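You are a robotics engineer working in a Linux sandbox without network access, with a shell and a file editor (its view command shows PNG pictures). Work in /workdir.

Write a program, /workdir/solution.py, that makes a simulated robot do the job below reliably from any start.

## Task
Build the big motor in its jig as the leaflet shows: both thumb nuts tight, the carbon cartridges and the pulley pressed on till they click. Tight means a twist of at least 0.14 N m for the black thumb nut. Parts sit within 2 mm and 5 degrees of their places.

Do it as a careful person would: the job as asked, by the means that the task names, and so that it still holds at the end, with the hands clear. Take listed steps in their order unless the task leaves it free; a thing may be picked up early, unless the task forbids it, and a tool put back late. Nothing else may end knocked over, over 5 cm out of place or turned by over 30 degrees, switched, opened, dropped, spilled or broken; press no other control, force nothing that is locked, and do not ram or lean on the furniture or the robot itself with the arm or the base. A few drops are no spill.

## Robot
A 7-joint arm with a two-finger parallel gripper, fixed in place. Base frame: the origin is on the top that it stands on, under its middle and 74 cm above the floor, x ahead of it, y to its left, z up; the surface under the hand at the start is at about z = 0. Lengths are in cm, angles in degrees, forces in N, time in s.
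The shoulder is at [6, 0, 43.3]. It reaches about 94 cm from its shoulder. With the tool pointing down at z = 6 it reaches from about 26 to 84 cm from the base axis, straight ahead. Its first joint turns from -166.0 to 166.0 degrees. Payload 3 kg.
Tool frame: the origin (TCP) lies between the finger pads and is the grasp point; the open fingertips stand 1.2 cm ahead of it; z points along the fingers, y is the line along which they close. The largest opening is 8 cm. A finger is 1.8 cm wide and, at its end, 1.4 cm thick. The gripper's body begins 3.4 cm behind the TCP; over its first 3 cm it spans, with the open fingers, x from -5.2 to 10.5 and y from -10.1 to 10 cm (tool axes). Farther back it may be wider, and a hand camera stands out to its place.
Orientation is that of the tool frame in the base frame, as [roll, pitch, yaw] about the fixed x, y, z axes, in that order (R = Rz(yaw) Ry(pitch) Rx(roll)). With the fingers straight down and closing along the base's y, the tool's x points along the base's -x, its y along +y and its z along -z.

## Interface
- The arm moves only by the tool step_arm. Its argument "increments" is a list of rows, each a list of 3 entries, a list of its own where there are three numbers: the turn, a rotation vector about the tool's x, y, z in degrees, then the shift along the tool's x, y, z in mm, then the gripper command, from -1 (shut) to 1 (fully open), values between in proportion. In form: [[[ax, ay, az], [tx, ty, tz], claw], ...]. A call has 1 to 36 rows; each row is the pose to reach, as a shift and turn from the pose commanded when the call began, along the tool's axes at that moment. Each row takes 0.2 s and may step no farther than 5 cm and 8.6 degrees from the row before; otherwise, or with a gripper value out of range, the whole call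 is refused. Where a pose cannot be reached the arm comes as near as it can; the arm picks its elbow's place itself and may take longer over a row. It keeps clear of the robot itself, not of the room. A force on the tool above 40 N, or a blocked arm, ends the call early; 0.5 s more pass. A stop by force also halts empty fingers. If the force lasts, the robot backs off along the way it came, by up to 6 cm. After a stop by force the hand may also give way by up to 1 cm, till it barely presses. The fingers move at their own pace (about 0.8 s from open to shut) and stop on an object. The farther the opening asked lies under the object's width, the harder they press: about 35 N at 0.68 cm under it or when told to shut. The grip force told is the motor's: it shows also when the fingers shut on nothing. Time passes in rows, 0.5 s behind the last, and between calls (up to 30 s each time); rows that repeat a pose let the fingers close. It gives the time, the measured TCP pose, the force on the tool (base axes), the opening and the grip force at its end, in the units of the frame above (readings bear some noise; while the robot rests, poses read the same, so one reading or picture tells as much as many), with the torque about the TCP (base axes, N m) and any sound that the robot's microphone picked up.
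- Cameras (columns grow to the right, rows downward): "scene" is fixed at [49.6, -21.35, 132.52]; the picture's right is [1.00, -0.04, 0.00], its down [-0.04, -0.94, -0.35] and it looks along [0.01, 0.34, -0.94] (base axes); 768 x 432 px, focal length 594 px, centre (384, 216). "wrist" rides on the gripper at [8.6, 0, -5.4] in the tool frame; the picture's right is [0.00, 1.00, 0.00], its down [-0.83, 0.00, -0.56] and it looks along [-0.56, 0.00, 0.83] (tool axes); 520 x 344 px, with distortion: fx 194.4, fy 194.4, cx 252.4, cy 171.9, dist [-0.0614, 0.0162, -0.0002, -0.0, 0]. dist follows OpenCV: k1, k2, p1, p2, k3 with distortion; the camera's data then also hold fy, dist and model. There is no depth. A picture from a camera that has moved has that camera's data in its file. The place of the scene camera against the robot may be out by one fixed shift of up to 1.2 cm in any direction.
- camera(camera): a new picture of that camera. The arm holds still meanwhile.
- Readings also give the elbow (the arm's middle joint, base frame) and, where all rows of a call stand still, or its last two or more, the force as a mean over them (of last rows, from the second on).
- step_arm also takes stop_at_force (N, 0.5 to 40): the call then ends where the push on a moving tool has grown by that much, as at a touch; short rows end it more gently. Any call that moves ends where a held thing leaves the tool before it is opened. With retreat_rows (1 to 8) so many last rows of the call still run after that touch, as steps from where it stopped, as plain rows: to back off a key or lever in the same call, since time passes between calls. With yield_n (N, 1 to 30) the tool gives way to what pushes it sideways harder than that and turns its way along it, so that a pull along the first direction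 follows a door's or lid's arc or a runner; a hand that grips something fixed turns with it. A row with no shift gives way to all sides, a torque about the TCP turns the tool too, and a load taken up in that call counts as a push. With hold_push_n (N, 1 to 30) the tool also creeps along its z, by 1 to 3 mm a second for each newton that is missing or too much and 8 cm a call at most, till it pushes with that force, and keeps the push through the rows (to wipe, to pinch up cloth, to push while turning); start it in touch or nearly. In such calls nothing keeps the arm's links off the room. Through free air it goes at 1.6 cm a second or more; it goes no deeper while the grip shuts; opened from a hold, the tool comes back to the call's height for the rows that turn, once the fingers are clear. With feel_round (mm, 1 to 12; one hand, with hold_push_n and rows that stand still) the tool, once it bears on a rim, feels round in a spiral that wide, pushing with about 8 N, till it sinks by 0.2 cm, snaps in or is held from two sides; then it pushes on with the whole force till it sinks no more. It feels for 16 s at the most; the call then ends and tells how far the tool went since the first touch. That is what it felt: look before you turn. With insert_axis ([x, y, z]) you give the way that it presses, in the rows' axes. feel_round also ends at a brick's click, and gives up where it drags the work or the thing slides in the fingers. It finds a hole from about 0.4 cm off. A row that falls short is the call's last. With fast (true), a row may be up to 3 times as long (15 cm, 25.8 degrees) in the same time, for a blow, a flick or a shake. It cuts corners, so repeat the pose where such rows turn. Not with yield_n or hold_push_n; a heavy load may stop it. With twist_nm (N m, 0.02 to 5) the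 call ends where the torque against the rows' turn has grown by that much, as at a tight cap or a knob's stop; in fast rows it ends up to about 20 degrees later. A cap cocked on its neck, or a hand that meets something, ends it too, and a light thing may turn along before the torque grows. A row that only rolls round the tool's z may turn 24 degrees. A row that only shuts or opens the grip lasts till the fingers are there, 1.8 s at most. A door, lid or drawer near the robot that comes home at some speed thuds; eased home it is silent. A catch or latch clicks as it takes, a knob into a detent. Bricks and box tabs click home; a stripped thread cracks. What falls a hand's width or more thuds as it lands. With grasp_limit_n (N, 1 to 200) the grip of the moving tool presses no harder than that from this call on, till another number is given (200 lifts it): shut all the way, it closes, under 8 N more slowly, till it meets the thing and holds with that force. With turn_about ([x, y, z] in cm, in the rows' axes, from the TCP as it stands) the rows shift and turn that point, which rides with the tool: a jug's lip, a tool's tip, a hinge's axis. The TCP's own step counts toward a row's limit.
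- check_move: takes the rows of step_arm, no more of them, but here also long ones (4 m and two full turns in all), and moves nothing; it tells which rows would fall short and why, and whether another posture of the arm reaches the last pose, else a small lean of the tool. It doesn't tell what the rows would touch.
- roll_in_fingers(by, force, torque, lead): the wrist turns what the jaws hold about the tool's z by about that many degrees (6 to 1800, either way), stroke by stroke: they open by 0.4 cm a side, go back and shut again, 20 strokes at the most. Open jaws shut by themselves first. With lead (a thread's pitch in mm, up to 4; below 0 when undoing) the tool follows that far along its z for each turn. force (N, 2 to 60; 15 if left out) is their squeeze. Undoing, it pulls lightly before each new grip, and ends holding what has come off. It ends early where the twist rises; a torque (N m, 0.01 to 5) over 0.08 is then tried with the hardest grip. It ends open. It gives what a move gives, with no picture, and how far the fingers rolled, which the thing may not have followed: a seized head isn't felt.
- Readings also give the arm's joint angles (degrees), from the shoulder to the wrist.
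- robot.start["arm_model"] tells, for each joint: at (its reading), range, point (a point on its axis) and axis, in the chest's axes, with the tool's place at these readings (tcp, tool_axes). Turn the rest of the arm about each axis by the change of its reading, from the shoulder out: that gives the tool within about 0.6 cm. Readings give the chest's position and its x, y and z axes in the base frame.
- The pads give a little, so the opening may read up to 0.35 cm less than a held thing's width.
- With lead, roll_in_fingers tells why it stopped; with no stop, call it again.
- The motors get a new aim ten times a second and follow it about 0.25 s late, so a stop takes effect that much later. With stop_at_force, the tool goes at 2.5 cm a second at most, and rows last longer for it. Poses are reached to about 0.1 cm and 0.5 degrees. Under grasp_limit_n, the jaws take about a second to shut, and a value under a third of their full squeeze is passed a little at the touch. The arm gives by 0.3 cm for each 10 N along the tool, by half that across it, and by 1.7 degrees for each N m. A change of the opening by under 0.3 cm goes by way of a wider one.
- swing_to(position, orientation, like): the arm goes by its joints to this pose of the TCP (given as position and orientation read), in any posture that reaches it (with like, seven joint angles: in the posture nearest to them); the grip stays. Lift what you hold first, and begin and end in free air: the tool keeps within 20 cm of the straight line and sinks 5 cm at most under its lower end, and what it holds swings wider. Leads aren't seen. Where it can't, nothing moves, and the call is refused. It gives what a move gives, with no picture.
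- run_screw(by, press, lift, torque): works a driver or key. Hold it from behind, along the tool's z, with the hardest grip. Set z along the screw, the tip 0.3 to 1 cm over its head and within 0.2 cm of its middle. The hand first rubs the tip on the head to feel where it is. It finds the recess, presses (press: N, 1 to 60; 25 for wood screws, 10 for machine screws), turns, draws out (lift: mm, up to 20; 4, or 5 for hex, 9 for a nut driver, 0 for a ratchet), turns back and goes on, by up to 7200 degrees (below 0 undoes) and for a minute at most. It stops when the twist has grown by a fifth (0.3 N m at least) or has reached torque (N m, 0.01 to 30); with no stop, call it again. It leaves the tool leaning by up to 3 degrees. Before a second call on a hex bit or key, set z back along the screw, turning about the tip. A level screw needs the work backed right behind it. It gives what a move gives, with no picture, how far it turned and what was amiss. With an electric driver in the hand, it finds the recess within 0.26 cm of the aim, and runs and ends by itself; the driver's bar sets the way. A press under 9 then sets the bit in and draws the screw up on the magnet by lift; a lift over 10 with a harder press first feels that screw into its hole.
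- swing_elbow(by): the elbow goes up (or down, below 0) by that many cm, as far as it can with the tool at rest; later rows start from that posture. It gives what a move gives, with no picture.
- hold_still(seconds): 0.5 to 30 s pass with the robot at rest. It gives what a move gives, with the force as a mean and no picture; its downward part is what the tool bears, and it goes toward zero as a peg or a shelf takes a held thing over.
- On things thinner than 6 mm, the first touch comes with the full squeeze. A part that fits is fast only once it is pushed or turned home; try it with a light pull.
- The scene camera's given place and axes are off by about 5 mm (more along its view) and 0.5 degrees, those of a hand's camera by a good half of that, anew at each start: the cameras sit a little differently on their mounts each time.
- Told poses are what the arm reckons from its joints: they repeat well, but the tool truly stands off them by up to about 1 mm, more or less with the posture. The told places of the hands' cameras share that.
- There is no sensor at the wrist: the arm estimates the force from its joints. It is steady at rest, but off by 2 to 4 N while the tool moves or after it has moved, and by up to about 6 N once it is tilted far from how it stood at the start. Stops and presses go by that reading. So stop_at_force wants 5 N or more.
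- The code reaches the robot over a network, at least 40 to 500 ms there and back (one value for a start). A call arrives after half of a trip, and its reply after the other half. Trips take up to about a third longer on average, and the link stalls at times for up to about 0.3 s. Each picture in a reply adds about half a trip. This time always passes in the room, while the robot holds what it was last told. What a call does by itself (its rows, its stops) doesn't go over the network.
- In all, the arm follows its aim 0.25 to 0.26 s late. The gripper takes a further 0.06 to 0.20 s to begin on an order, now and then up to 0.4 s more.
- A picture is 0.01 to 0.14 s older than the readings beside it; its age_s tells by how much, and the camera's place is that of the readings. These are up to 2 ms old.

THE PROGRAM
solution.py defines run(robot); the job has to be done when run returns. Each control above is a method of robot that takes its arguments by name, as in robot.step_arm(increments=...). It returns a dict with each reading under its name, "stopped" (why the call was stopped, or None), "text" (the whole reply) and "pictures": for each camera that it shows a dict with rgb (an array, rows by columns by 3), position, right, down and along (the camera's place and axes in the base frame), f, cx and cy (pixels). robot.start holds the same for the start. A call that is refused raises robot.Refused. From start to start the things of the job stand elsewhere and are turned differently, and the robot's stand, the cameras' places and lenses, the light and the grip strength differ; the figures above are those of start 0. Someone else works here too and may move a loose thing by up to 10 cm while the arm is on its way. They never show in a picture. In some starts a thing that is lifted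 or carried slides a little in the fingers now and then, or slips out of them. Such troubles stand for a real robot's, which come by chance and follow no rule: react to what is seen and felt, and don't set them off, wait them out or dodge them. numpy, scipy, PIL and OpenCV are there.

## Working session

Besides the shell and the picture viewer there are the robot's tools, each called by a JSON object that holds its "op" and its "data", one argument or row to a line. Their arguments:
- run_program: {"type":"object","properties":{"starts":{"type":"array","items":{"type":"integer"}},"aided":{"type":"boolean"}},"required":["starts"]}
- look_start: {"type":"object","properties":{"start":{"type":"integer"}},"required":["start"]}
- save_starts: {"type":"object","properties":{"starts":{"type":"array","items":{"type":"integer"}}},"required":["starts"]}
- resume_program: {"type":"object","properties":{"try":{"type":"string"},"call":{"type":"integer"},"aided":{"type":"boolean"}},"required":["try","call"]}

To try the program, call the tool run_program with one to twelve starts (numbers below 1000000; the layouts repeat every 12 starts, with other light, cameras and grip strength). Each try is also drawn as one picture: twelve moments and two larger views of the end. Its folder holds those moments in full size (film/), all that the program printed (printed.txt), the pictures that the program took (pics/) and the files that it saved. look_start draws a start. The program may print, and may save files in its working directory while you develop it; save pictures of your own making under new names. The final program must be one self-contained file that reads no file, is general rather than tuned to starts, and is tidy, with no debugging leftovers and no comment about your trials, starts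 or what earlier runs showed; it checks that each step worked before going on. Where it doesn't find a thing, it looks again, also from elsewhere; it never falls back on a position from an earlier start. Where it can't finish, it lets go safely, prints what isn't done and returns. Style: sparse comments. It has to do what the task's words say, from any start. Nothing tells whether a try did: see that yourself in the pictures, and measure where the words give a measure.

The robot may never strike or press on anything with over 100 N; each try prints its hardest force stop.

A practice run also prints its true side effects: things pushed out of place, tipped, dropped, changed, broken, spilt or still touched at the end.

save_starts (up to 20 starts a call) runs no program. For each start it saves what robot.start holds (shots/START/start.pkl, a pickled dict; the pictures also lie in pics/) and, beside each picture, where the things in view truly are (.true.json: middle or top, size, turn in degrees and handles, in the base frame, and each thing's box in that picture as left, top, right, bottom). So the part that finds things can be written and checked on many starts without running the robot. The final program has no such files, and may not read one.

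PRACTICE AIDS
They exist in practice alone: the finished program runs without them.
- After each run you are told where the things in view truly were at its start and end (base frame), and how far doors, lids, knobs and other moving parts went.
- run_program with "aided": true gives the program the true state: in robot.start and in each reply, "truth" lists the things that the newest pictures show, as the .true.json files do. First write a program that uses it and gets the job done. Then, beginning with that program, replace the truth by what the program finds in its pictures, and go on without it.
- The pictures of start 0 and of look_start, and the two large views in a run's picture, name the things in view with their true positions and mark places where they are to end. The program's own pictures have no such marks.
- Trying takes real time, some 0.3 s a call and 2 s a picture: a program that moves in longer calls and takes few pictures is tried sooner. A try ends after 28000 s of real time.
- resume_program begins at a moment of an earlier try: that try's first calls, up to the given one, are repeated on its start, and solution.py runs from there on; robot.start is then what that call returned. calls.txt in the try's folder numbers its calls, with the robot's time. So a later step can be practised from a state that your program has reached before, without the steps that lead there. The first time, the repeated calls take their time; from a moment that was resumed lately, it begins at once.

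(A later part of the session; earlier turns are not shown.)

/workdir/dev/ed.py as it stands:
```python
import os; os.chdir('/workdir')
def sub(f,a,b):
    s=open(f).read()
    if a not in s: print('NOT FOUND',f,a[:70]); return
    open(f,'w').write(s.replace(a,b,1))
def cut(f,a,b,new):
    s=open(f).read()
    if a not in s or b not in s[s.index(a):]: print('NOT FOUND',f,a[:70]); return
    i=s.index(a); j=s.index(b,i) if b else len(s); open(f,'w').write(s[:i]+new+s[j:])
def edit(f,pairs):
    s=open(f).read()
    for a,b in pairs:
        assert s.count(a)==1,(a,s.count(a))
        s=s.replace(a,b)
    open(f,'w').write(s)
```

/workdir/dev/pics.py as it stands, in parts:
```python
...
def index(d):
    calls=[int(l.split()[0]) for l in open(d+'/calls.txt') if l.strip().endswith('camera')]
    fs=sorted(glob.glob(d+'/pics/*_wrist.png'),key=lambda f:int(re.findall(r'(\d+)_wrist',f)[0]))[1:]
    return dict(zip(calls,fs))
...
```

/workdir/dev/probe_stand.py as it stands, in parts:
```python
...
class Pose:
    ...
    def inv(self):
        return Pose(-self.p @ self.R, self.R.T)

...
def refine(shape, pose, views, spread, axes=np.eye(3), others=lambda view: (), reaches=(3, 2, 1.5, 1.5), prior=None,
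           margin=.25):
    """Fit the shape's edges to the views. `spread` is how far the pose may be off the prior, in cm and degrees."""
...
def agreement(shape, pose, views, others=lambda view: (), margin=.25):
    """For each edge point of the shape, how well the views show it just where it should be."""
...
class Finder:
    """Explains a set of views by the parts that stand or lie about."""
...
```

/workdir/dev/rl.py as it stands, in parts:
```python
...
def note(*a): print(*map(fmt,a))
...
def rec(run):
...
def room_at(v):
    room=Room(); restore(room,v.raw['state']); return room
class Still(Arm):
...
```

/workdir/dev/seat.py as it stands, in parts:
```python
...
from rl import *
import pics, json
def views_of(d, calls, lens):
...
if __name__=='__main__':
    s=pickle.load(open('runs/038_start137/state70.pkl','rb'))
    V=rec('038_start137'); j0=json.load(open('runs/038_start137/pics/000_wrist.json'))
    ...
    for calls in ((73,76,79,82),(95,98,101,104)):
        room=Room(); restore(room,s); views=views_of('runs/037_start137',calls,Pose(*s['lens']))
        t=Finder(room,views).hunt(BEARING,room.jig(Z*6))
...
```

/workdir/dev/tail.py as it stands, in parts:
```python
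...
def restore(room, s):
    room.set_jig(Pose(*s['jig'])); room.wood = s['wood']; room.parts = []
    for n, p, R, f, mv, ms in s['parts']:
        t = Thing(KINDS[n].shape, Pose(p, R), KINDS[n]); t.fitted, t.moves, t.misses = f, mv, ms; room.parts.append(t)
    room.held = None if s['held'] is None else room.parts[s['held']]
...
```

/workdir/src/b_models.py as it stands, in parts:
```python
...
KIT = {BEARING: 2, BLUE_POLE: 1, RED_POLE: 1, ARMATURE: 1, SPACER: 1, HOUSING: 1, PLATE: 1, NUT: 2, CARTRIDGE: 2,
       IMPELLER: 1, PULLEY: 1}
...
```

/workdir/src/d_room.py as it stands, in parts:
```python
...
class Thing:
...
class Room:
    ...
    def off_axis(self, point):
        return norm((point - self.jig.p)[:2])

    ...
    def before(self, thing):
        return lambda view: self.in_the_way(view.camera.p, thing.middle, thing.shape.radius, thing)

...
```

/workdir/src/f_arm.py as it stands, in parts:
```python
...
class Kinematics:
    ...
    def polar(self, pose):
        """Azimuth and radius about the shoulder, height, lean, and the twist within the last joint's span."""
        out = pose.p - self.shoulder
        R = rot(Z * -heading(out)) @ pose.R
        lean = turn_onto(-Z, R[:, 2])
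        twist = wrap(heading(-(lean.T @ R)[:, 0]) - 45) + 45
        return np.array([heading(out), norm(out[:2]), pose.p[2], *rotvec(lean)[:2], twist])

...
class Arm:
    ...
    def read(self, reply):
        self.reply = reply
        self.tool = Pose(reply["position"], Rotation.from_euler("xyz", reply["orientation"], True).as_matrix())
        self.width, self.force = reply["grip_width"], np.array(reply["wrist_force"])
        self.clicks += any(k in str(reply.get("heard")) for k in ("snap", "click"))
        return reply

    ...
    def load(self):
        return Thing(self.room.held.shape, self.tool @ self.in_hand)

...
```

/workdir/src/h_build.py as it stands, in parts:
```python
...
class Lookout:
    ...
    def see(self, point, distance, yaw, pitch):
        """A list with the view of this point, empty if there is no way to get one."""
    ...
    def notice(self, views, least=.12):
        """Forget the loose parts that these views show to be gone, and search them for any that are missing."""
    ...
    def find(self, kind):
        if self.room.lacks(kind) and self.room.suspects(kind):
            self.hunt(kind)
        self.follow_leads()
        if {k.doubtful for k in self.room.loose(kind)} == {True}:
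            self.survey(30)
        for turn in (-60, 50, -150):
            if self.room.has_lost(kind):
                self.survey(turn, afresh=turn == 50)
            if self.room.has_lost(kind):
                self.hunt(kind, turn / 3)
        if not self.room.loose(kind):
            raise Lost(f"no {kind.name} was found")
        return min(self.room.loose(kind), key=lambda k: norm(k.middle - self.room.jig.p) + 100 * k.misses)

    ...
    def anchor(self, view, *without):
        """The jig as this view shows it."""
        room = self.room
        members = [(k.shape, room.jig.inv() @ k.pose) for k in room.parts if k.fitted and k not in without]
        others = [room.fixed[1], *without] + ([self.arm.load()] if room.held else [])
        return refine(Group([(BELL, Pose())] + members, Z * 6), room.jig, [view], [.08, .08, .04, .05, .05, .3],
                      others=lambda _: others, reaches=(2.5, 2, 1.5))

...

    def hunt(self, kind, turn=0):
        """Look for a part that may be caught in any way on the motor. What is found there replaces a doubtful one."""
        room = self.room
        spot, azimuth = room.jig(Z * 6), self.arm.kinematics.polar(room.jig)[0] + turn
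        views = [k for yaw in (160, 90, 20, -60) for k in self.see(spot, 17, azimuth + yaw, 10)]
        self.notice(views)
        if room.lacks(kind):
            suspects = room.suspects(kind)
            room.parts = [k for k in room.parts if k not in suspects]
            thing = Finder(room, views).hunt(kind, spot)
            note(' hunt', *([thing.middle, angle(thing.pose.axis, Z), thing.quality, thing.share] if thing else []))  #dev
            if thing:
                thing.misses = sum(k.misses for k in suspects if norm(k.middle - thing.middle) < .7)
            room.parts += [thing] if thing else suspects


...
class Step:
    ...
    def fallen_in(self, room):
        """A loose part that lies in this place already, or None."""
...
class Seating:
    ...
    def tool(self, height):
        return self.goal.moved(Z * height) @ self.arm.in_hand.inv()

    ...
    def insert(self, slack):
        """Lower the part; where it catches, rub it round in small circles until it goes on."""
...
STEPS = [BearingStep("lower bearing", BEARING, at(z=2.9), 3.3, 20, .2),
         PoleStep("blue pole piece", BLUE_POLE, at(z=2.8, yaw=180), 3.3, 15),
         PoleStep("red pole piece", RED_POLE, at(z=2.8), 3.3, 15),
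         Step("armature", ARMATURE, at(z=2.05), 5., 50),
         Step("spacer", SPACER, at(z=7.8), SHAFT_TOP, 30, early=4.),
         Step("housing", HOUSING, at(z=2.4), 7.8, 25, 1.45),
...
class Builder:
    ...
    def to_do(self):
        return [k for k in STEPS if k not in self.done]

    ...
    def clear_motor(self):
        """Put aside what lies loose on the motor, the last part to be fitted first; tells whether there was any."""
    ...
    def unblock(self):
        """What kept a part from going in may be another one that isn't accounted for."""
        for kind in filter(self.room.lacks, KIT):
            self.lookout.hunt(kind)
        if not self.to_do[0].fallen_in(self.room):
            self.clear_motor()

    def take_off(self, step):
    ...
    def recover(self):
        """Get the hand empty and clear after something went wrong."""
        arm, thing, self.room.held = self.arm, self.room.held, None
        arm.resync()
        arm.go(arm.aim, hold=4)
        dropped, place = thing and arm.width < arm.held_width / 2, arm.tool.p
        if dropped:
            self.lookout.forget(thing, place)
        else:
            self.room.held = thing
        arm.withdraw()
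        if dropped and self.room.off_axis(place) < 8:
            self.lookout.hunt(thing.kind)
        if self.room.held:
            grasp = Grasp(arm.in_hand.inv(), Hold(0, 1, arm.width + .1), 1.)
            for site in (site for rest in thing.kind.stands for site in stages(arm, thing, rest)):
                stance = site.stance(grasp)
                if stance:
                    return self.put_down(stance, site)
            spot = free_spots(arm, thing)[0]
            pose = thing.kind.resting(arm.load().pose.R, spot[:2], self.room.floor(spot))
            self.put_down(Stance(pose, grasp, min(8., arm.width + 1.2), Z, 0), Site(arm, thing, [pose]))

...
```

```bash
cd /workdir && cat src/d_room.py && sed -n 150,424p src/e_find.py
```

```text
# ---------------------------------------------------------------- what stands where

class Thing:
    def __init__(self, shape, pose, kind=None):
        self.shape, self.pose, self.kind = shape, pose, kind
        self.fitted, self.moves, self.misses, self.hits = False, 0, 0, np.zeros(0)

    @property
    def middle(self):
        return self.pose(self.shape.middle)

    @property
    def share(self):
        """How much of the part's edges the last fit found where they should be."""
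        return self.hits.sum() / max(len(self.hits), 1)

    @property
    def doubtful(self):
        return self.misses > 1

    @property
    def shadowy(self):
        """The housing has no colour of its own, so without clear edges it may be a mere shadow."""
        return self.kind is HOUSING and self.share < .38


class Room:
    def __init__(self):
        self.jig, self.parts, self.fixed, self.held = None, [], [], None
        self.solids = [(k, Pose()) for k in (STAND, PEDESTAL, COLUMN)]

    def set_jig(self, jig):
        self.jig = jig
        self.fixed = [Thing(BELL, jig)] + [Thing(shape, jig @ pose) for shape, pose in FIXTURES]
        self.solids = self.solids[:3] + [(k, jig) for k in (LEAFLET, *RAGS)]

    def things(self, *without):
        return [k for k in self.fixed + self.parts if k is not self.held and k not in without]

    def loose(self, kind=None):
        return [k for k in self.parts if not k.fitted and k is not self.held and kind in (None, k.kind)]

    def add(self, new):
        shadows = [k for k in self.loose(new.kind) if k.shadowy and k.doubtful]
        self.parts = [k for k in self.parts if k not in shadows] + [new]

    def lacks(self, kind):
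        return sum(k.kind is kind and not k.doubtful for k in self.parts) < KIT[kind]

    def has_lost(self, kind):
        return sum(k.kind is kind for k in self.parts) < KIT[kind]

    def suspects(self, kind):
        """Doubtful parts near the motor, which may really be up on it."""
        return [k for k in self.loose(kind) if k.doubtful and self.off_axis(k.middle) < 10]

    def off_axis(self, point):
        return norm((point - self.jig.p)[:2])

    def on_motor(self, thing):
        return MOTOR.distance(self.jig.local(thing.pose(thing.shape.cloud))).min() < 0

    def floor(self, P, margin=0.):
        """Height of the board or the table under these points."""
        if self.jig is None:
            return np.full(np.shape(P)[:-1], BOARD_TOP)
        inside = BOARD.distance(self.jig.local(P) * (1, 1, 0)) < margin
        return self.jig.p[2] + BOARD_TOP * inside

    def gap(self, new, without=()):
        """How far a part would keep off the other things; below zero it reaches into one."""
        P = new.pose(new.shape.cloud)
        return min((k.shape.distance(k.pose.local(P)).min() for k in self.things(new, *without)
                    if norm(k.middle - new.middle) < k.shape.radius + new.shape.radius + 1), default=1.)

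    def has_room_for(self, new):
        return self.gap(new) > -.3

    def supports(self, thing):
        """Whether the part touches the ground or some other thing."""
        P = thing.pose(thing.shape.hull)
        sunk, above = ((P[:, 2] - self.floor(P, margin)).min() for margin in (-.3, .3))
        return sunk > -.3 and (above < .25 or self.gap(thing) < .3)

    def raises(self, thing):
        """Whether the part rests on something other than the ground."""
        return bool(thing.pose(thing.shape.hull)[:, 2].min() > self.floor(thing.middle, 2) + .5)

    def before(self, thing):
        return lambda view: self.in_the_way(view.camera.p, thing.middle, thing.shape.radius, thing)

    def in_the_way(self, eye, point, radius, *without):
        """The things that may hide something of a ball at this point."""
        ray, found = unit(eye - point), []
        for thing in self.things(*without):
            along = max(0., (thing.middle - point) @ ray)
            if norm(thing.middle - point - along * ray) < radius + thing.shape.radius:
                found.append(thing)
        return found


class Obstacles:
    """All that the hand could touch near a place, for quick tests."""
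    RIMS = {k: k.rims(.7) for k in (BOARD, STAND, PEDESTAL, COLUMN, LEAFLET, *RAGS)}

    def __init__(self, room, near, reach=20., without=(), extra=()):
        self.room = room
        clouds = [k.pose(k.shape.cloud) for k in room.things(*without) + list(extra)]
        clouds += [pose(self.RIMS[solid]) for solid, pose in room.solids]
        edge = room.jig(self.RIMS[BOARD]) if room.jig else np.zeros((0, 3))
        self.cloud, self.edge = (P[np.linalg.norm((P - near)[:, :2], axis=1) < reach]
                                 for P in (np.vstack(clouds), edge))

    def ground(self, tool, width):
        """How far the hand keeps off the table and the board; its body needs a little more than the fingers."""
        tips, body, Q = tool(finger_corners(width)), tool(BODY_CORNERS), tool.local(self.edge)
        tips, body = ((P[:, 2] - self.room.floor(P, .1)).min() for P in (tips, body))
        return min(tips, finger_distance(Q, width) - .1, body - .15, body_distance(Q) - .2)

    def gaps(self, tool, width, sweep=(Z * 0,)):
        """How far the fingers and the hand's body keep off, with the hand shifted by each of `sweep`."""
        sweep = np.array(sweep)[:, None]
        Q = tool.local(self.cloud - sweep).reshape(-1, 3)
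        tips, body = finger_distance(Q, width), body_distance(Q)
        corners = (tool(np.vstack([finger_corners(width), BODY_CORNERS])) + sweep).reshape(-1, 3)
        return tips, min(body, *[solid.distance(pose.local(corners)).min() for solid, pose in self.room.solids])

    def room_for(self, shape, pose):
        Q = pose.local(self.cloud)
        return shape.distance(Q[np.linalg.norm(Q - shape.middle, axis=1) < shape.radius + 4]).min(initial=4.)
    length = step * np.linalg.norm(np.cross(T, ray), axis=1)
    beside = np.stack([P + k * unit(np.cross(T, ray)) for k in (.4, -.4)])
    behind = (beside + 2 * shape.radius * unit(beside - eye)).reshape(-1, 3)
    clear = ~shape.hides(behind, eye).reshape(2, -1)
    points = np.vstack([shape.points[faces], P, beside[clear]])
    tangents = np.vstack([np.tile(X, (len(faces), 1)), T, np.tile(X, (clear.sum(), 1))])
    channels = np.r_[[CHANNEL[k] for k in shape.materials[faces]], [EDGES] * len(P), [CLUTTER] * clear.sum()]
    weights = np.r_[[area.sum() / 60] * len(faces), length * np.where(clear.any(0), .45, .2),
                    -.2 * np.tile(length, (2, 1))[clear]]
    return points, tangents, channels.astype(int), weights.astype(np.float32)


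def stencil_for(kind, pose, eye):
    x, y, z = pose.local(eye) - kind.shape.middle
    azimuth, tilt = math.degrees(math.atan2(y, x)), math.degrees(math.atan2(math.hypot(x, y), z))
    if kind.turns:
        key = 15 * round(azimuth / 15), 12 * round(tilt / 12)
    else:
        key, pose = (0, 6 * round(tilt / 6)), pose @ at(yaw=azimuth)
    points, tangents, channels, weights = stencil(kind.shape, *key, 12 if math.hypot(x, y, z) < 18 else 26)
    return pose(points), tangents @ pose.R.T, channels, weights


class Finder:
    """Explains a set of views by the parts that stand or lie about."""
    TILE = 4.

    def __init__(self, room, views):
        self.room, self.clues = room, [Clues(view, room) for view in views]
        self.cover()

    def cover(self, *without):
        for k in self.clues:
            k.cover(self.room.things(*without))

    def focus(self, kind, thing=None):
        """For a part among other things: leave out of account only what resembles it or stands before it."""
        others = self.room.things(thing)
        P = np.vstack([k.pose(k.shape.points) for k in others])
        alike = np.isin(np.concatenate([k.shape.materials for k in others]),
                        [name for family in FAMILIES if family & set(kind.colours) for name in family])
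        for k in self.clues:
            depth = norm(thing.middle - k.view.camera.p) - .3 * kind.shape.radius if thing else 0
            k.open = ~k.hidden & ~dots(k.view, P[alike | (np.linalg.norm(P - k.view.camera.p, axis=1) < depth)], .18)

    def single_out(self, thing):
        if self.room.raises(thing):
            self.focus(thing.kind, thing)
        else:
            self.cover(thing)

    def nearest(self, point, count=4):
        seeing = [k for k in self.clues if k.view.shows(point[None], -.5)[0] and norm(k.view.camera.p - point) < 48]
        return sorted(seeing, key=lambda k: norm(k.view.camera.p - point))[:count]

    def judge(self, thing):
        """Notes the evidence for a thing, which share of the possible that is, and how much of it was in view."""
        evidence, possible, whole = sum((k.weigh(thing.kind, thing.pose) for k in self.nearest(thing.middle)),
                                        np.zeros(3))
        views = max(1, len(self.nearest(thing.middle)))
        thing.evidence, thing.quality = evidence / views, evidence / max(possible, .3 * whole, 1e-3)
        thing.seen = possible / max(whole, 1e-3) * views
        return thing

    def polish(self, thing, spread=(.5, .5, .04, .2, .2, 10), reaches=(3, 2, 1.5, 1.5)):
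        views, others = [k.view for k in self.nearest(thing.middle)], self.room.before(thing)
        if views:
            thing.pose = refine(thing.shape, thing.pose, views, spread, others=others, reaches=reaches)
            thing.hits = agreement(thing.shape, thing.pose, views, others)
        return self.judge(thing)

    def freed(self, kind, pose):
        return self.polish(Thing(kind.shape, pose, kind), (.5, .5, .4, 10, 10, 10), (5, 3, 2, 1.5, 1.5))

    def pegged(self):
        return [Thing(BEARING.shape, self.room.jig @ at(*xy, PEG_SHOULDER), BEARING) for xy in PEGS]

    def study(self, thing):
        """Settle from close views how a part rests: level on the ground, or else leaning or lying on something."""
        kind, dice, reach = thing.kind, np.random.default_rng(0), min(2., .5 + .7 * thing.shape.radius)
        poses = [k.pose for k in self.guesses(thing.middle * (1, 1, 0), kind, kind.rests, reach)]
        poses += [k.turned(Z * 180, k(kind.shape.middle)) for k in poses if abs(k.axis[2]) < .9 and not kind.reversible]
        poses += [k.pose for k in self.pegged() if kind is BEARING and norm(k.middle - thing.middle) < 1.5]
        if kind.lies(thing.pose) or not poses:
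            poses.append(kind.resting(thing.pose.R, thing.middle[:2], self.room.floor(thing.middle, .3)))
        level = [self.polish(Thing(kind.shape, k, kind)) for k in poses]
        count, most = (max(3, *k) for k in ([len(k.hits) for k in level], [k.evidence for k in level]))

        @functools.cache
        def merit(k):
            clashes = self.room.gap(k, self.room.loose()) < -.4
            return np.sum(k.hits - .35) / count + .3 * k.evidence / most + .03 * (k.pose.axis[2] > .9) - .3 * clashes

        def shaken(k, spread):
            return nudged(k.pose, dice.normal(size=6) * spread, kind.shape.middle)

        for k in [k for k in level if k.evidence > .7 * max(k.evidence for k in level) or k is max(level, key=merit)]:
            for turn in (-7, 7, -14, 14, 0, 0) if kind.turns or abs(k.pose.axis[2]) < .9 else (0, 0):
                pose = shaken(k, (.2, .2, 0, 0, 0, 0)).turned(Z * turn, k.middle)
                k = max(k, self.polish(Thing(kind.shape, pose, kind), reaches=(4, 3, 2, 1.5, 1.5)), key=merit)
            level.append(k)
        level = max(level, key=merit)
        if len(self.clues) < 2 and level.share > .45 and not (self.room.raises(thing) or self.room.on_motor(thing)):
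            return level
        loose = [self.freed(kind, k.pose) for k in (level, thing)]
        if level.share < .56 and level.quality > .2 and len(self.clues) > 1:
            heights = level.middle[2] + np.arange(-.6, 1.3, .45)
            loose += self.scan(kind, level.middle, 1.2, .3, heights, 10)
            for _ in range(16):
                loose.append(self.freed(kind, shaken(max(loose, key=merit), np.repeat([.2, 9], 3))))
        best = max((k for k in loose if self.room.supports(k)), key=merit, default=level)
        differs = (angle(best.pose.R[2], level.pose.R[2]) > max(4.5, 9 / kind.shape.radius)
                   or abs(best.middle[2] - level.middle[2]) > .4)
        note('  study', level.share, merit(level), best.share, merit(best), differs, len(loose))  #dev
        return best if differs and merit(best) > merit(level) + .08 else level

    def scan(self, kind, spot, reach, step, heights, count):
        """The likeliest few poses of a part near this spot, at these heights and turned in any way."""
        clues, found = self.nearest(spot), []
        shifts = lifted(np.mgrid[-reach:reach + .1:step, -reach:reach + .1:step].reshape(2, -1).T, 0)
        spins = range(0, 360 // kind.turns, 45) if kind.turns else [0]
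        turns = [rot(Z * yaw) @ rot(Y * tilt) @ rot(Z * (spin - yaw))
                 for tilt in range(0, 91 if kind.reversible else 181, 30)
                 for yaw in np.arange(0, 360, 30 / max(np.sin(np.radians(tilt)), .05)) for spin in spins]
        for height, R in itertools.product(heights if clues else [], turns):
            pose = Pose((*spot[:2], height) - R @ kind.shape.middle, R)
            evidence = sum(k.slide(kind, [pose], shifts) for k in clues)
            found.append((evidence.max(), pose.moved(shifts[evidence.argmax()])))
        return [self.freed(kind, pose) for _, pose in sorted(found, key=lambda k: -k[0])[:count]]

    def hunt(self, kind, spot):
        """The part that best explains the views near this spot, wherever it is caught, or None."""
        self.focus(kind)
        top = max(k.pose(k.shape.hull)[:, 2].max() for k in self.room.things()) + 1
        things = self.scan(kind, spot, 4., .4, np.arange(BOARD_TOP + .5, top, .8), 25)
        note(*[x for k in sorted(things, key=lambda k: -k.evidence * k.share)[:4] for x in ('\n   cand', k.middle, angle(k.pose.axis, Z), k.evidence, k.quality, k.share, len(k.hits), self.room.has_room_for(k))])  #dev
        things = [k for k in things if k.hits.sum() > .4 * len(k.hits) + 5 and k.quality > .25
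                  and self.room.has_room_for(k) and self.room.supports(k)]
        return max(things, key=lambda k: k.evidence * k.share, default=None)

    def spots(self):
        """Middles of the tiles in which something unexplained shows."""
        low, high = WORKSPACE.corners.min(0), WORKSPACE.corners.max(0)
        grid = np.mgrid[low[0]:high[0]:.4, low[1]:high[1]:.4].reshape(2, -1).T
        P = self.room.jig(lifted(grid, 0))
        P[:, 2], busy = self.room.floor(P), np.zeros(len(P), bool)
        for height in (.6, 2.2, 5.):
            clutter, shown = np.zeros((2, len(P)))
            for k in self.clues:
                near = np.linalg.norm(P - k.view.camera.p, axis=1) < 42
                near &= k.view.camera.local(P)[:, 2] > 6
                uv = k.view.project(P[near] + Z * height)
                clutter[near] += k.read(CLUTTER, uv)
                shown[near] += k.read(SHOWN, uv)
            busy |= (shown >= 100 * min(2, len(self.clues))) & (clutter > .72 * shown)
        tiles, counts = np.unique(np.round(grid[busy] / self.TILE), axis=0, return_counts=True)
        return list(self.room.jig(lifted(tiles[counts > 1] * self.TILE, 0)))

    def guesses(self, spot, kind, rests, reach=TILE / 2 + .7):
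        """The likeliest place of a part near this spot, for each way that it may rest."""
        clues = self.nearest(spot + Z * (self.room.floor(spot) + 1), 3)
        step = .25 if kind.shape.radius < 2 else .35
        shifts = lifted(np.mgrid[-reach:reach + .01:step, -reach:reach + .01:step].reshape(2, -1).T, 0)
        floors, found = self.room.floor(spot + shifts, .3), []
        for rest, floor in itertools.product(rests if clues else [], np.unique(floors)):
            span = 360 // kind.turns if kind.turns and abs(rest[2, 2]) > .99 else 360 * (abs(rest[2, 2]) < .99)
            yaws = np.arange(0, span or 1, 15 if kind.shape.radius < 3 else 9)
            poses = [kind.resting(rot(Z * yaw) @ rest, spot[:2], floor) for yaw in yaws]
            level = shifts[floors == floor]
            evidence = np.hstack([sum(k.slide(kind, poses[n:n + 8], level) for k in clues)
                                  for n in range(0, len(poses), 8)])
            best = np.unravel_index(evidence.argmax(), evidence.shape)
            found.append(self.judge(Thing(kind.shape, poses[best[1]].moved(level[best[0]]), kind)))
        return found

    def likely(self, spot, kind):
        """Whether enough of a main colour of the part shows near this spot."""
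        reach = self.TILE / 2 + kind.shape.radius / 2
        P = spot + lifted(np.mgrid[-reach:reach:.3, -reach:reach:.3].reshape(2, -1).T, self.room.floor(spot) + 1)
        areas = [(k.read(CHANNEL[colour], k.view.project(P)) > 30).sum() * .09
                 for k in self.nearest(P.mean(0), 3) for colour in kind.colours]
        return max(areas, default=0) > .25 * kind.shape.radius

    def accept(self, guesses, least):
        """Take the guesses that explain most, one by one, as long as each still adds something."""
        room, taken, polished = self.room, [], set()
        guesses = [k for k in guesses if k.quality > least - .15]
        while guesses:
            best = max(guesses, key=lambda k: k.evidence * (.3 if k in polished and k.shadowy else 1))
            if best not in polished:
                polished.add(self.polish(best))
                continue
            guesses.remove(best)
            if (best.quality > least and best.seen > .8 and room.lacks(best.kind) and room.has_room_for(best)
                    and not (best.shadowy and room.loose(best.kind))):
                best.misses = 2 * best.shadowy
                taken.append(best)
                room.add(best)
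                for k in self.clues:
                    k.explain(best)
                guesses = [self.judge(k) if norm(k.middle - best.middle) < 15 else k for k in guesses]
                guesses = [k for k in guesses if k.quality > least - .15 and room.lacks(k.kind)]
        return taken

    def search(self):
        taken = self.accept([self.judge(k) for k in self.pegged()], .3)
        for lying, least in ((False, .5), (True, .22)):
            taken += self.accept([guess for spot in self.spots() for kind in KIT
                                  if self.room.lacks(kind) and self.likely(spot, kind)
                                  for guess in self.guesses(spot, kind, [k for k in kind.rests
                                                                         if lying or abs(k[2, 2]) > .99])], least)
        return taken


class Colouring:
    """Tells a part from its background by the colours that one view shows on it and round it."""

    def __init__(self, view, thing, others):
        self.view, self.shape, self.others, radius = view, thing.shape, others, thing.shape.radius
        P, areas = self.faces(thing.pose)
        plane = turn_onto(Z, view.camera.p - thing.middle)
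        around = thing.middle + lifted(np.mgrid[-1:1:32j, -1:1:32j].reshape(2, -1).T * (radius + 1.2), 0) @ plane.T
        around = around[view.shows(around, .1)]
        near, on = (sample(dots(view, thing.pose(self.shape.points), k).astype(np.float32), view.project(around))
                    for k in (1.5, .3))
        self.area = areas.sum() + .5
        self.samples = [(self.colours(P), areas / self.area),
                        (self.colours(around), (near - on) / (np.sum(near - on) + 1))]

    def colours(self, P):
        tint, level = tints(sample(self.view.smooth, self.view.project(P)) + 10)
        return np.column_stack([tint / .06, level / .25])

    def faces(self, pose):
        """The surface points that the view shows, and how large each looks."""
        eye, shape = self.view.camera.p, self.shape
        P, ray = pose(shape.points), pose.local(eye) - shape.points
        areas = (shape.areas * np.sum(shape.normals * unit(ray), 1)
                 * (norm(pose.local(eye) - shape.middle) ** 2 / (ray ** 2).sum(1)))
        keep = (areas > 0) & self.view.shows(P, .05)
        keep[keep] = ~shape.hides(shape.points[keep] + .05 * shape.normals[keep], pose.local(eye))
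        for other in self.others:
            keep[keep] = ~other.shape.hides(other.pose.local(P[keep]), other.pose.local(eye), .02)
        return P[keep], areas[keep]

    def match(self, pose):
        """From -1 to 1, how well the part in this pose covers its own colours and no others."""
        P, areas = self.faces(pose)
        own, other = (np.exp(-.5 * cdist(self.colours(P), k, "sqeuclidean")) @ w for k, w in self.samples)
        return areas @ ((own - other) / (own + other + 1e-3)) / self.area


def find_jig(views):
    """The jig's rough pose and the tint of its board, or None."""
    size, centre = 161, np.array([50., 0.])
    P = lifted(np.mgrid[:size, :size][::-1].reshape(2, -1).T - size // 2 + centre, BOARD_TOP)
    seen = [(k.shows(P), tints(sample(k.smooth, k.project(P)))[0]) for k in views]
    votes = sum(shown * (2 * likeness(tint, *WOOD_TINTS, .11) - 1) for shown, tint in seen)
    wood = np.clip(votes, -1, 1).reshape(size, size).astype(np.float32)
    found = []
    for yaw in range(0, 180, 2):
        warp = cv2.getRotationMatrix2D((size // 2, size // 2), yaw, 1)
        upright = cv2.warpAffine(wood, warp, (size, size))
        inner, outer = (cv2.boxFilter(upright, -1, k, normalize=False) for k in ((73, 33), (81, 41)))
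        _, score, _, spot = cv2.minMaxLoc(2 * inner - outer)
        found.append((score, yaw, cv2.invertAffineTransform(warp) @ (*spot, 1) - size // 2 + centre))
    score, yaw, middle = max(found, key=lambda k: k[0])
    if score < .4 * 72 * 32:
        return None
    shape = Group([(PLANK, Pose()), (BELL, Pose())] + FIXTURES, BOARD.corners.mean(0))
    jigs = [refine(shape, at(*middle, 0, k) @ at(*-shape.middle[:2]), views, [2, 2, .05, .05, .05, 3],
                   reaches=(6, 5, 4, 3, 2, 2)) for k in (yaw, yaw + 180)]
    jig = max(jigs, key=lambda k: agreement(shape, k, views).mean())
    on_board = BOARD.distance(jig.local(P) * (1, 1, 0)) < -.9
    return at(*jig.p[:2], 0, jig.yaw), np.median(np.vstack([tint[shown & on_board] for shown, tint in seen]), 0)
```

```bash
cd /workdir && cat dev/rl.py dev/tail.py dev/pics.py; sed -n 1,150p src/e_find.py
```

```text
# replay helpers: from rl import *
import glob,pickle,sys,os
for f in sorted(glob.glob('/workdir/src/*.py'))+['/workdir/dev/tail.py']:
    exec(compile(open(f).read(),f,'exec'))
sys.path.insert(0,'/workdir/dev')
from mont import mont
def note(*a): print(*map(fmt,a))
def record(*a): pass
def folder(run): return sorted(glob.glob(f'/workdir/runs/{run}*'))[-1]
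def rec(run):
    V={}
    with open(folder(run)+'/rec.pkl','rb') as f:
        while True:
            try: a=pickle.load(f)
            except Exception: break
            if a[0]=='shot':
                s=a[2]; T=Pose(s['p'],s['R']); v=View(s,T,s['w'],T.inv()@Pose(s['position'],np.column_stack([s[k] for k in ('right','down','along')]))@Pose(*s['state'].get('mount',((0,0,0),)))); v.raw=s; v.tag=s['tag']; v.fits=[]; v.n=a[1]; V[a[1]]=v
            elif a[0]=='fit': V[a[1]].fits.append((KINDS[a[2]].shape,Pose(*a[3:])))
            elif a[0]=='jig': V[a[1]].fits.append((BELL,Pose(*a[2:])))
    return V
def room_at(v):
    room=Room(); restore(room,v.raw['state']); return room
class Still(Arm):
    def __init__(s,v):
        st=v.raw['state']; s.room=room_at(v); s.kinematics=Kinematics(pickle.load(open('/workdir/shots/2/start.pkl','rb')))
        s.tool,s.width,s.aim,s.opening,s.lens=v.tool,v.width,Pose(*st['aim']),st['opening'],Pose(*st['lens']); s.in_hand=st['in_hand'] and Pose(*st['in_hand']); s.look=lambda:v
    def preview(s,*p,**k): return ""
def overlay(v,items,half=70,sc=3.5,centre=None,flip=True,margin=.12,others=()):
    uvs=[seen_edges(v,sh,po,others,spacing=2.5,margin=margin)[1] for sh,po in items]
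    c=v.project(items[0][1](items[0][0].middle) if centre is None else centre)
    o=np.round(c-half).astype(int)
    im=cv2.warpAffine(v.rgb,np.array([[1/sc,0,o[0]],[0,1/sc,o[1]]],float),(int(2*half*sc),)*2,flags=cv2.INTER_CUBIC|cv2.WARP_INVERSE_MAP).clip(0,255)
    im=(255*(im/255)**.75).astype(np.uint8)
    for uv,col in zip(uvs,[(0,255,0),(0,255,255),(255,0,255),(255,255,0)]*9):
        for p in uv: cv2.circle(im,tuple(np.round((p-o)*sc*16).astype(int).tolist()),16,col,-1,cv2.LINE_AA,4)
    return np.ascontiguousarray(im[::-1,::-1]) if flip else im
def show(V,idx,cols=3,half=70,sc=3,dz=2.,draw=True,parts=False,centre=None):
    ims=[]
    for i in idx:
        v=V[i]; items=list(v.fits)+([(t.shape,t.pose) for t in room_at(v).things() if t.kind] if parts else [])
        ims.append(overlay(v,items if draw else [],half,sc,v.tool(Z*dz) if centre is None else centre) if half else v.rgb[::-1,::-1])
    mont(ims,cols,1 if half else sc,'/workdir/pics/v.png',[f'{i} {V[i].tag}' for i in idx])


import ctypes, pickle, time, traceback, resource
NAMES = {'ball bearing': BEARING, 'blue pole piece': BLUE_POLE, 'red pole piece': RED_POLE, 'armature': ARMATURE, 'brass spacer': SPACER,
         'steel motor housing': HOUSING, 'motor end plate': PLATE, 'black thumb nut': NUT, 'carbon cartridge': CARTRIDGE,
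         'white impeller': IMPELLER, 'brass pulley': PULLEY}
KINDS = {k.name: k for k in KIT}
class D:
    shots, calls, step, aided, truth = 0, 0, 'jig', False, []
def fmt(k):
    if isinstance(k, np.ndarray): return '[' + ' '.join(f'{x:.2f}' for x in k.flat) + ']'
    return f'{k:.2f}' if isinstance(k, (float, np.floating)) else str(k)
def note(*a):
    with open('log.txt', 'a') as f: print(*map(fmt, a), f'#{D.shots - 1}', file=f)
def record(*a):
    with open('rec.pkl', 'ab') as f: pickle.dump(a, f)
def fitted(kind, pose): record('fit', D.shots - 1, kind.name, pose.p, pose.R)
def anchored(jig, arm): record('jig', D.shots - 1, jig.p, jig.R)
def tail(rep):
    return ' | '.join(k for k in rep['text'].split('\n') if not k.startswith(('t:', 'position', 'orientation', 'wrist_force', 'mean force', 'ft_torque', 'grip', 'joint', 'elbow', 'chest', 'truth')))[:300]
def truth_of(arm, thing):
    us = [u for u in D.truth if NAMES.get(u['name']) is thing.kind]
    if us:
        u = min(us, key=lambda u: norm(u['centre'] - thing.middle))
        note('  TRUE', (u['centre'] - thing.middle) @ arm.room.jig.R, u['yaw'], u['tilt'])
def quality_of(room, thing, view):
    F = Finder(room, [view]); F.focus(thing.kind, thing); F.judge(thing); return np.array([thing.quality, thing.seen])
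def state(arm):
    room = arm.room
    return dict(jig=room.jig and (room.jig.p, room.jig.R), wood=getattr(room, 'wood', None), aim=(arm.aim.p, arm.aim.R),
                opening=arm.opening, squeeze=arm.squeeze, lens=(arm.lens.p, arm.lens.R), clicks=arm.clicks,
                parts=[(t.kind.name, t.pose.p, t.pose.R, t.fitted, t.moves, t.misses) for t in room.parts],
                held=room.parts.index(room.held) if room.held in room.parts else None, in_hand=arm.in_hand and (arm.in_hand.p, arm.in_hand.R))
def restore(room, s):
    room.set_jig(Pose(*s['jig'])); room.wood = s['wood']; room.parts = []
    for n, p, R, f, mv, ms in s['parts']:
        t = Thing(KINDS[n].shape, Pose(p, R), KINDS[n]); t.fitted, t.moves, t.misses = f, mv, ms; room.parts.append(t)
    room.held = None if s['held'] is None else room.parts[s['held']]
def mark(b, step):
    D.step = step.name
    pickle.dump(dict(state(b.arm), step=STEPS.index(step), leads=b.lookout.leads, calls=D.calls), open(f'state{D.calls}.pkl', 'wb'))
    note('STEP', STEPS.index(step), step.name, 'call', D.calls, 't', b.arm.reply['t'], 'cpu', time.process_time(), 'MB', resource.getrusage(0).ru_maxrss // 1024, np.round(b.arm.reply['joint angles']).astype(int).tolist())
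_look = Arm.look
def look(self):
    v = _look(self); c = v.camera
    D.shots += 1
    if D.aided: D.truth = self.robot.hold_still(seconds=.5).get('truth', [])
    record('shot', D.shots - 1, dict(rgb=v.rgb.astype(np.uint8), position=c.p, right=c.R[:, 0], down=c.R[:, 1], along=c.R[:, 2], f=v.focal[0], fy=v.focal[1],
           cx=v.centre[0] + .5, cy=v.centre[1] + .5, dist=v.dist, p=v.tool.p, R=v.tool.R, w=v.width, tag=D.step, state=state(self), truth=D.truth, t=self.reply['t']))
    return v
Arm.look = look
class Count:
    def __init__(s, r):
        s.r, s.start, s.Refused = r, r.start, r.Refused
        if 'wrist' not in r.start['pictures']: s.start = pickle.load(open('/workdir/shots/2/start.pkl', 'rb'))
    def __getattr__(s, k):
        def f(**kw):
            D.calls += 1; ctypes.CDLL(None).malloc_trim(0)
            try: r = getattr(s.r, k)(**kw)
            except s.Refused as e:
                note('   REFUSED', k, str(e)[:400]); raise
            with open('moves.txt', 'a') as f:
                print(D.calls, k, len(kw.get('increments', [])), {a: b for a, b in kw.items() if a not in ('increments', 'grasp_limit_n')}, r.get('t'), r.get('position'), r.get('orientation'), r.get('wrist_force'), r.get('grip_width'), r.get('joint angles'), r.get('stopped'), file=f)
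            if r.get('heard'): note('   HEARD', r.get('heard'), r['t'])
            if r.get('stopped') and 'as much as was asked' not in r['text']: note('   STOPPED', tail(r))
            return r
        return f
SHAKEN = False
AUDIT = False
def audit_wanted(b, step):
    import os
    if not AUDIT or step.kind is not HOUSING or getattr(D, 'audited', False): return False
    D.audited = True
    n = int(os.getcwd().split('start')[-1].split('/')[0]) if 'start' in os.getcwd() else 1
    if n % 4 == 0:
        real, kind = b.lookout.confirms, POLES[n // 4 % 2]
        def doubt(thing):
            ok = real(thing)
            if thing.kind is kind: del b.lookout.confirms; return False
            return ok
        b.lookout.confirms = doubt
    return True
RESUME = None
LAST = 99
_run = run
def run(robot):
    D.aided = 'truth' in robot.start
    robot = Count(robot)
    try:
        if RESUME:
            s = pickle.load(open(RESUME, 'rb')); D.calls = s['calls']
            def found(self): return []
            def init(b, robot, _init=Builder.__init__):
                _init(b, robot); a = b.arm; restore(b.room, s); a.read(robot.hold_still(seconds=.5))
                a.aim, a.opening, a.squeeze, a.lens = Pose(*s['aim']), s['opening'], s['squeeze'], Pose(*s['lens'])
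                if max(a.aim.gap(a.tool)) > 1: a.aim = a.tool
                b.lookout.leads, b.lookout.find_jig = s['leads'], lambda: []
                def once(views=(),**k): del b.lookout.survey
                b.lookout.survey = once
                used = []
                for k in STEPS[:s['step']]:
                    c = [t for t in b.room.parts if t.fitted and t.kind is k.kind]
                    b.done[k] = min(c, key=lambda t: norm(t.pose.p - (b.room.jig @ k.place).p)) if hasattr(k, 'place') else c[0]
            Builder.__init__ = init
        del STEPS[LAST + 1:]
        _run(robot)
    except BaseException:
        traceback.print_exc(); note('CRASH', traceback.format_exc()[-900:])
    note('END call', D.calls, 'cpu', time.process_time(), 'MB', resource.getrusage(0).ru_maxrss // 1024)
import cv2,numpy as np,json,glob,re,sys
def index(d):
    calls=[int(l.split()[0]) for l in open(d+'/calls.txt') if l.strip().endswith('camera')]
    fs=sorted(glob.glob(d+'/pics/*_wrist.png'),key=lambda f:int(re.findall(r'(\d+)_wrist',f)[0]))[1:]
    return dict(zip(calls,fs))
def crop(f,P,half=45,size=400):
    j=json.load(open(f[:-3]+'json')); im=cv2.imread(f)
    q=np.array(P)-j['position']; z=q@j['along']
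    u,v=j['cx']+j['f']*(q@j['right'])/z, j['cy']+j['f']*(q@j['down'])/z
    return cv2.resize(cv2.getRectSubPix(im,(2*half,2*half),(float(np.clip(u,0,519)),float(np.clip(v,0,343)))),(size,size),interpolation=cv2.INTER_CUBIC)
if __name__=='__main__':
    d=sys.argv[1]; P=eval(sys.argv[2]); half=int(sys.argv[3]); ix=index(d); ims=[]
    for k in sys.argv[4:]:
        c=crop(ix[int(k)],P,half,320); cv2.putText(c,k,(5,25),0,.8,(0,255,255),2); ims.append(c)
    while len(ims)%4: ims.append(ims[0]*0)
    cv2.imwrite('/tmp/m.png',np.vstack([np.hstack(ims[i:i+4]) for i in range(0,len(ims),4)]))


# ---------------------------------------------------------------- finding parts

# A line of tints (log R/G and log B/G, against the wood's), its breadth, the span of log brightness,
# and how much it counts against a material if it looks like the ground.
MATERIALS = {
    "red": ((1., .2), (.55, .05), .15, (-2.6, .3), 1.), "blue": ((-.7, .92), (-.35, .52), .1, (-2., .4), 1.),
    "brass": ((.02, -.3), (.22, -1.5), .1, (-1.5, 1.2), .7), "copper": ((.18, -.12), (.36, -.3), .08, (-1.2, .7), .7),
    "black": ((-.24, .35), (.05, -.05), .08, (-3., -.7), 1.), "white": ((-.19, .28), (-.1, .14), .04, (-.6, 1.), .7),
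    "steel": ((-.23, .37), (-.1, .14), .04, (-.9, 1.4), .6), "mirror": ((-.25, .36), (0, 0), .05, (-1.5, 1.4), .1),
    "race": ((-.2, .33), (.3, .27), .08, (-1.2, 1.2), .7), "seal": ((.08, .28), (.6, .27), .08, (-1.3, .5), 1.),
    "mixed": ((-.25, .33), (.3, -.2), .1, (-2., -.3), .5), "ribbed": ((-.19, .28), (-.1, .14), .04, (-.9, 1.), .7)}
FAMILIES = [{"red"}, {"blue"}, {"brass", "copper"}, {"black", "mixed", "seal"},
            {"steel", "mirror", "race", "white", "ribbed"}]
CHANNEL = {name: k for k, name in enumerate(MATERIALS)}
CLUTTER, SHOWN, EDGES, SLANTS = *range(len(MATERIALS), len(MATERIALS) + 3), 8
TABLE_TINT, WOOD_TINTS = (-.27, .32), ((.18, -.33), (.3, -.48))


def tints(rgb):
    level = np.log(rgb + 3)
    return level[..., ::2] - level[..., 1:2], level[..., 1]


def likeness(tint, a, b, breadth):
    a, run = np.float32(a), np.float32(b) - np.float32(a)
    u, v = tint[..., 0] - a[0], tint[..., 1] - a[1]
    share = np.clip((u * run[0] + v * run[1]) / max(run @ run, 1e-6), 0, 1)
    return np.exp(((u - share * run[0]) ** 2 + (v - share * run[1]) ** 2) / (-2 * breadth ** 2))


def between(x, low, high, soft=.2):
    return np.clip(np.minimum(x - low, high - x) / soft + 1, 0, 1)


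def dots(view, P, radius):
    """Where balls round these points show."""
    mask, Q = np.zeros(view.size[::-1], np.uint8), view.camera.local(P)
    ahead = Q[:, 2] > .4 * np.hypot(Q[:, 0], Q[:, 1]) + .5
    sizes = np.round(2 * radius * view.focal[0] / Q[ahead, 2] + 2).astype(int)
    uv = np.round(view.project(P[ahead])).astype(np.int32)
    for size in np.unique(sizes):
        cv2.polylines(mask, np.repeat(uv[sizes == size, None], 2, 1), False, 1, int(size))
    return mask > 0


class Clues:
    """What each pixel of a view says for a material, for clutter and for an edge of each slant."""

    def __init__(self, view, room):
        self.view, self.outlines = view, {}
        tint, level = tints(view.smooth)
        tint = tint - room.wood
        rays = view.rays(2)
        eye = room.jig.local(view.camera.p)
        rays = rays @ room.jig.R
        spot, low = (eye + rays * ((eye[2] - z) / np.maximum(-rays[:, 2:], .05)) for z in (BOARD_TOP, 0))
        on_board = view.spread(BOARD.distance(spot * (1, 1, 0)) < 0, 2)
        off_limits = (WORKSPACE.distance(spot) > 0) | (LABEL.distance(spot) < .01)
        off_limits |= ~view.shows(view.camera.p + 30 * rays @ room.jig.R.T, .2, -9)
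        for solid, pose in room.solids:
            off_limits |= solid.hides(pose.local(room.jig(low)), pose.local(view.camera.p), .3)
        ground = np.where(on_board, likeness(tint, (0, 0), (0, 0), .05), likeness(tint, TABLE_TINT, TABLE_TINT, .035))
        self.hidden = view.spread(off_limits, 2) | dots(view, room.jig(BOARD_RIMS), .15)
        self.hidden[[0, -1]] = self.hidden[:, [0, -1]] = True
        weight = cv2.resize(ground * ~self.hidden + 1e-4, None, fx=.125, fy=.125, interpolation=cv2.INTER_AREA)
        coarse = cv2.resize(level, weight.shape[::-1], interpolation=cv2.INTER_AREA)
        light = cv2.GaussianBlur(weight * coarse, (0, 0), 4) / cv2.GaussianBlur(weight, (0, 0), 4)
        level = level - cv2.resize(light, level.shape[::-1])
        ground = np.minimum(1.3 * ground, 1) * between(level, -.45, .45, .25)
        layers = [(1 - ground) * (1.5 * likeness(tint, a, b, breadth) * between(level, *span) - .5) - doubt * ground
                  for a, b, breadth, span, doubt in MATERIALS.values()]
        steps = self.steps(view)
        busy = cv2.blur(np.max(steps, 0), (7, 7))
        for name, cap in (("ribbed", 1.5 * busy), ("white", 1 - 1.3 * busy)):
            layers[CHANNEL[name]] = np.minimum(layers[CHANNEL[name]], cap)
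        self.layers = (100 * np.stack(layers + [1 - ground, np.ones_like(ground)] + steps)).astype(np.int8)
        self.cover([])

    @staticmethod
    def steps(view):
        gx, gy = (cv2.Sobel(view.smooth, -1, *k, scale=1 / 8) for k in ((1, 0), (0, 1)))
        xx, xy, yy = (gx * gx).sum(2), (gx * gy).sum(2), (gy * gy).sum(2)
        floor, layers = 12 + .25 * cv2.blur(view.smooth.mean(2), (5, 5)), []
        for a in np.arange(SLANTS) * np.pi / SLANTS:
            c, s = float(np.cos(a)), float(np.sin(a))
            across = np.maximum(c * c * xx + 2 * c * s * xy + s * s * yy, 0)
            step = np.sqrt(across) * (across / (xx + yy + 1e-3)) ** 2 / floor
            layers.append(np.clip(cv2.dilate(step, CROSS) / .12 - .7, -.6, 1))
        return layers

    def cover(self, things):
        """Leave out of account what these things explain."""
        self.open = ~self.hidden
        for thing in things:
            self.explain(thing)

    def explain(self, thing):
        if thing.pose not in self.outlines:
            self.outlines[thing.pose] = np.flatnonzero(dots(self.view, thing.pose(thing.shape.points), .28))
        self.open.flat[self.outlines[thing.pose]] = False

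    def read(self, channels, uv):
        height, width = self.hidden.shape
        u, v = (np.clip(uv[..., k] + .5, 0, n - 1).astype(np.int32) for k, n in enumerate((width, height)))
        index = v * width + u
        return self.layers.take(index + channels * (height * width)) * self.open.take(index)

    def marks(self, kind, poses):
        """Stencil points of a part in these poses, with their channels and weights and the pose each belongs to."""
        found = [stencil_for(kind, pose, self.view.camera.p) for pose in poses]
        P, T, channels, weights = (np.concatenate(k) for k in zip(*found))
        uv = self.view.project(P)
        along = self.view.project(P + .02 * T) - uv
        slant = np.round(np.arctan2(-along[:, 0], along[:, 1]) * SLANTS / np.pi).astype(int) % SLANTS
        channels = (channels + slant * (channels == EDGES)).astype(np.int32)
        return P, uv, channels, weights, np.cumsum([0] + [len(k[0]) for k in found[:-1]])

    def slide(self, kind, poses, shifts):
        """Evidence for each pose at each of the level shifts."""
        P, uv, channels, weights, firsts = self.marks(kind, poses)
        slopes = np.stack([self.view.project(P + k) - self.view.project(P - k) for k in (X, Y)]).reshape(2, -1) / 2
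        spots = (shifts[:, :2].astype(np.float32) @ slopes.astype(np.float32)).reshape(len(shifts), -1, 2)
        return np.add.reduceat(self.read(channels, spots + uv.astype(np.float32)) * (weights / 100), firsts, 1)

    def weigh(self, kind, pose):
        """The evidence for a part, the most that this view could give, and the most if nothing were hidden."""
        _, uv, channels, weights, _ = self.marks(kind, [pose])
        most = weights.clip(0)
        return np.array([self.read(channels, uv) @ weights / 100, self.read(SHOWN, uv) @ most / 100, most.sum()])


CROSS = cv2.getStructuringElement(cv2.MORPH_CROSS, (3, 3))
BOARD_RIMS = Convex(BOARD.corners.clip((-99, -99, 0))).rims(.2)


@functools.cache
def stencil(shape, azimuth, tilt, distance):
    """Points on the faces, on the edges and just outside a shape as seen from one side."""
    eye = shape.middle + distance * rot(Z * azimuth) @ rot(Y * tilt) @ Z
    facing = np.sum(shape.normals * unit(eye - shape.points), 1)
    faces = np.flatnonzero(facing > .15)
    area = shape.areas[faces] * facing[faces]
    faces = faces[np.searchsorted(np.cumsum(area), (np.arange(60) + .5) / 60 * area.sum())]
    faces = faces[~shape.hides(shape.points[faces] + .05 * shape.normals[faces], eye)]
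    step = max(.2, shape.radius / 9)
    P, T = shape.edges(eye, step)
    ray = unit(P - eye)
    length = step * np.linalg.norm(np.cross(T, ray), axis=1)
```

```bash
cd /workdir && python3 - <<'E'
import sys; sys.path.insert(0,'dev')
from ed import *
edit('src/h_build.py',[
('''    def hunt(self, kind, turn=0):
        """Look for a part that may be caught in any way on the motor. What is found there replaces a doubtful one."""
        room = self.room
        spot, azimuth = room.jig(Z * 6), self.arm.kinematics.polar(room.jig)[0] + turn
        views = [k for yaw in (160, 90, 20, -60) for k in self.see(spot, 17, azimuth + yaw, 10)]
        self.notice(views)
''','''    def circle(self, turn=0):
        """Views of the motor from all round."""
        azimuth = self.arm.kinematics.polar(self.room.jig)[0] + turn
        return [k for yaw in (160, 90, 20, -60) for k in self.see(self.room.jig(Z * 6), 17, azimuth + yaw, 10)]

    def look_into(self, step, views):
        """Take note of a part that has fallen right into its place, where it blends with what is round it."""
        thing = Thing(step.kind.shape, self.room.jig @ step.place, step.kind)
        others, hits = self.room.before(thing), []
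        for view in views:
            pose = refine(thing.shape, self.anchor(view) @ step.place, [view], [.07, .07, .15, 1, 1, 2], others=others)
            hits.extend(agreement(thing.shape, pose, [view], others))
        note(' look into', sum(hits) / (len(hits) + 20), len(hits))  #dev
        if sum(hits) > .52 * (len(hits) + 20) and not step.fallen_in(self.room):
            self.room.parts.append(thing)

    def hunt(self, kind, views=()):
        """Look for a part that may be caught in any way on the motor. What is found there replaces a doubtful one."""
        room, views = self.room, views or self.circle()
        self.notice(views)
'''),
('''            thing = Finder(room, views).hunt(kind, spot)
''','''            thing = Finder(room, views).hunt(kind, room.jig(Z * 6))
'''),
('''                self.hunt(kind, turn / 3)
''','''                self.hunt(kind, self.circle(turn / 3))
'''),
('''        for kind in filter(self.room.lacks, KIT):
            self.lookout.hunt(kind)
        if not self.to_do[0].fallen_in(self.room):
            self.clear_motor()
''','''        step, views = self.to_do[0], self.lookout.circle()
        if KIT[step.kind] > 1:
            self.lookout.look_into(step, views)
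        for kind in filter(self.room.lacks, KIT):
            self.lookout.hunt(kind, views)
        if not step.fallen_in(self.room):
            self.clear_motor()
'''),
('''        if dropped and self.room.off_axis(place) < 8:
            self.lookout.hunt(thing.kind)
''','''        if dropped and self.room.off_axis(place) < 8:
            views = self.lookout.circle()
            if thing.kind is self.to_do[0].kind:
                self.lookout.look_into(self.to_do[0], views)
            self.lookout.hunt(thing.kind, views)
'''),
])
E
cat > dev/seat2.py <<'E'
import sys; sys.path.insert(0,'dev')
from rl import *
import pics, json
exec(open('dev/seat.py').read().split("if __name__")[0].split("import pics, json")[1])
s=pickle.load(open('runs/038_start137/state70.pkl','rb'))
V=rec('038_start137')
ix=pics.index('runs/038_start137'); j=json.load(open(ix[min(ix)][:-3]+'json'))
c=Pose(j['position'],Rotation.from_matrix(np.column_stack([j[k] for k in('right','down','along')])).as_matrix())
n=V[0].tool.inv()@c; NOM_P,NOM_R=n.p,n.R
for calls in ((73,76,79,82),(95,98,101,104)):
    room=Room(); restore(room,s); views=views_of('runs/037_start137',calls,Pose(*s['lens']))
    arm=Still(V[0]); arm.room=room; L=Lookout(arm)
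    L.look_into(STEPS[0],views); print('fallen', STEPS[0].fallen_in(room))
print('empty')
for d in sorted(glob.glob('runs/036_start*')):
    V=rec(d[5:]); room=room_at(V[17]); room.held=None
    arm=Still(V[17]); arm.room=room; L=Lookout(arm)
    L.look_into(STEPS[0],[V[i] for i in (2,3,5,7)])
E
time python3 dev/seat2.py
```

```text
Traceback (most recent call last):
  File "/workdir/dev/seat2.py", line 12, in <module>
    arm=Still(V[0]); arm.room=room; L=Lookout(arm)
  File "/workdir/dev/rl.py", line 25, in __init__
    st=v.raw['state']; s.room=room_at(v); s.kinematics=Kinematics(pickle.load(open('/workdir/shots/2/start.pkl','rb')))
                              ~~~~~~~^^^
  File "/workdir/dev/rl.py", line 22, in room_at
    room=Room(); restore(room,v.raw['state']); return room
                 ~~~~~~~^^^^^^^^^^^^^^^^^^^^^
  File "/workdir/dev/tail.py", line 35, in restore
    room.set_jig(Pose(*s['jig'])); room.wood = s['wood']; room.parts = []
                 ~~~~^^^^^^^^^^^
TypeError: rl.Pose() argument after * must be an iterable, not NoneType

real	0m1.193s
user	0m0.676s
sys	0m0.165s
```

```bash
cd /workdir && sed -i 's/arm=Still(V\[0\])/arm=Still(V[17])/' dev/seat2.py && time python3 dev/seat2.py
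```

```text
 look into 0.60 392
fallen <rl.Thing object at 0x7fa2e079a4d0>
 look into 0.59 393
fallen <rl.Thing object at 0x7fa2e079a1d0>
empty
 look into 0.34 437
 look into 0.34 435
 look into 0.41 415
 look into 0.35 417
 look into 0.44 406
 look into 0.44 480
 look into 0.44 433
 look into 0.40 449
 look into 0.32 441
 look into 0.42 434
 look into 0.41 485
 look into 0.36 423
real	0m10.825s
user	0m5.209s
sys	0m1.258s
```

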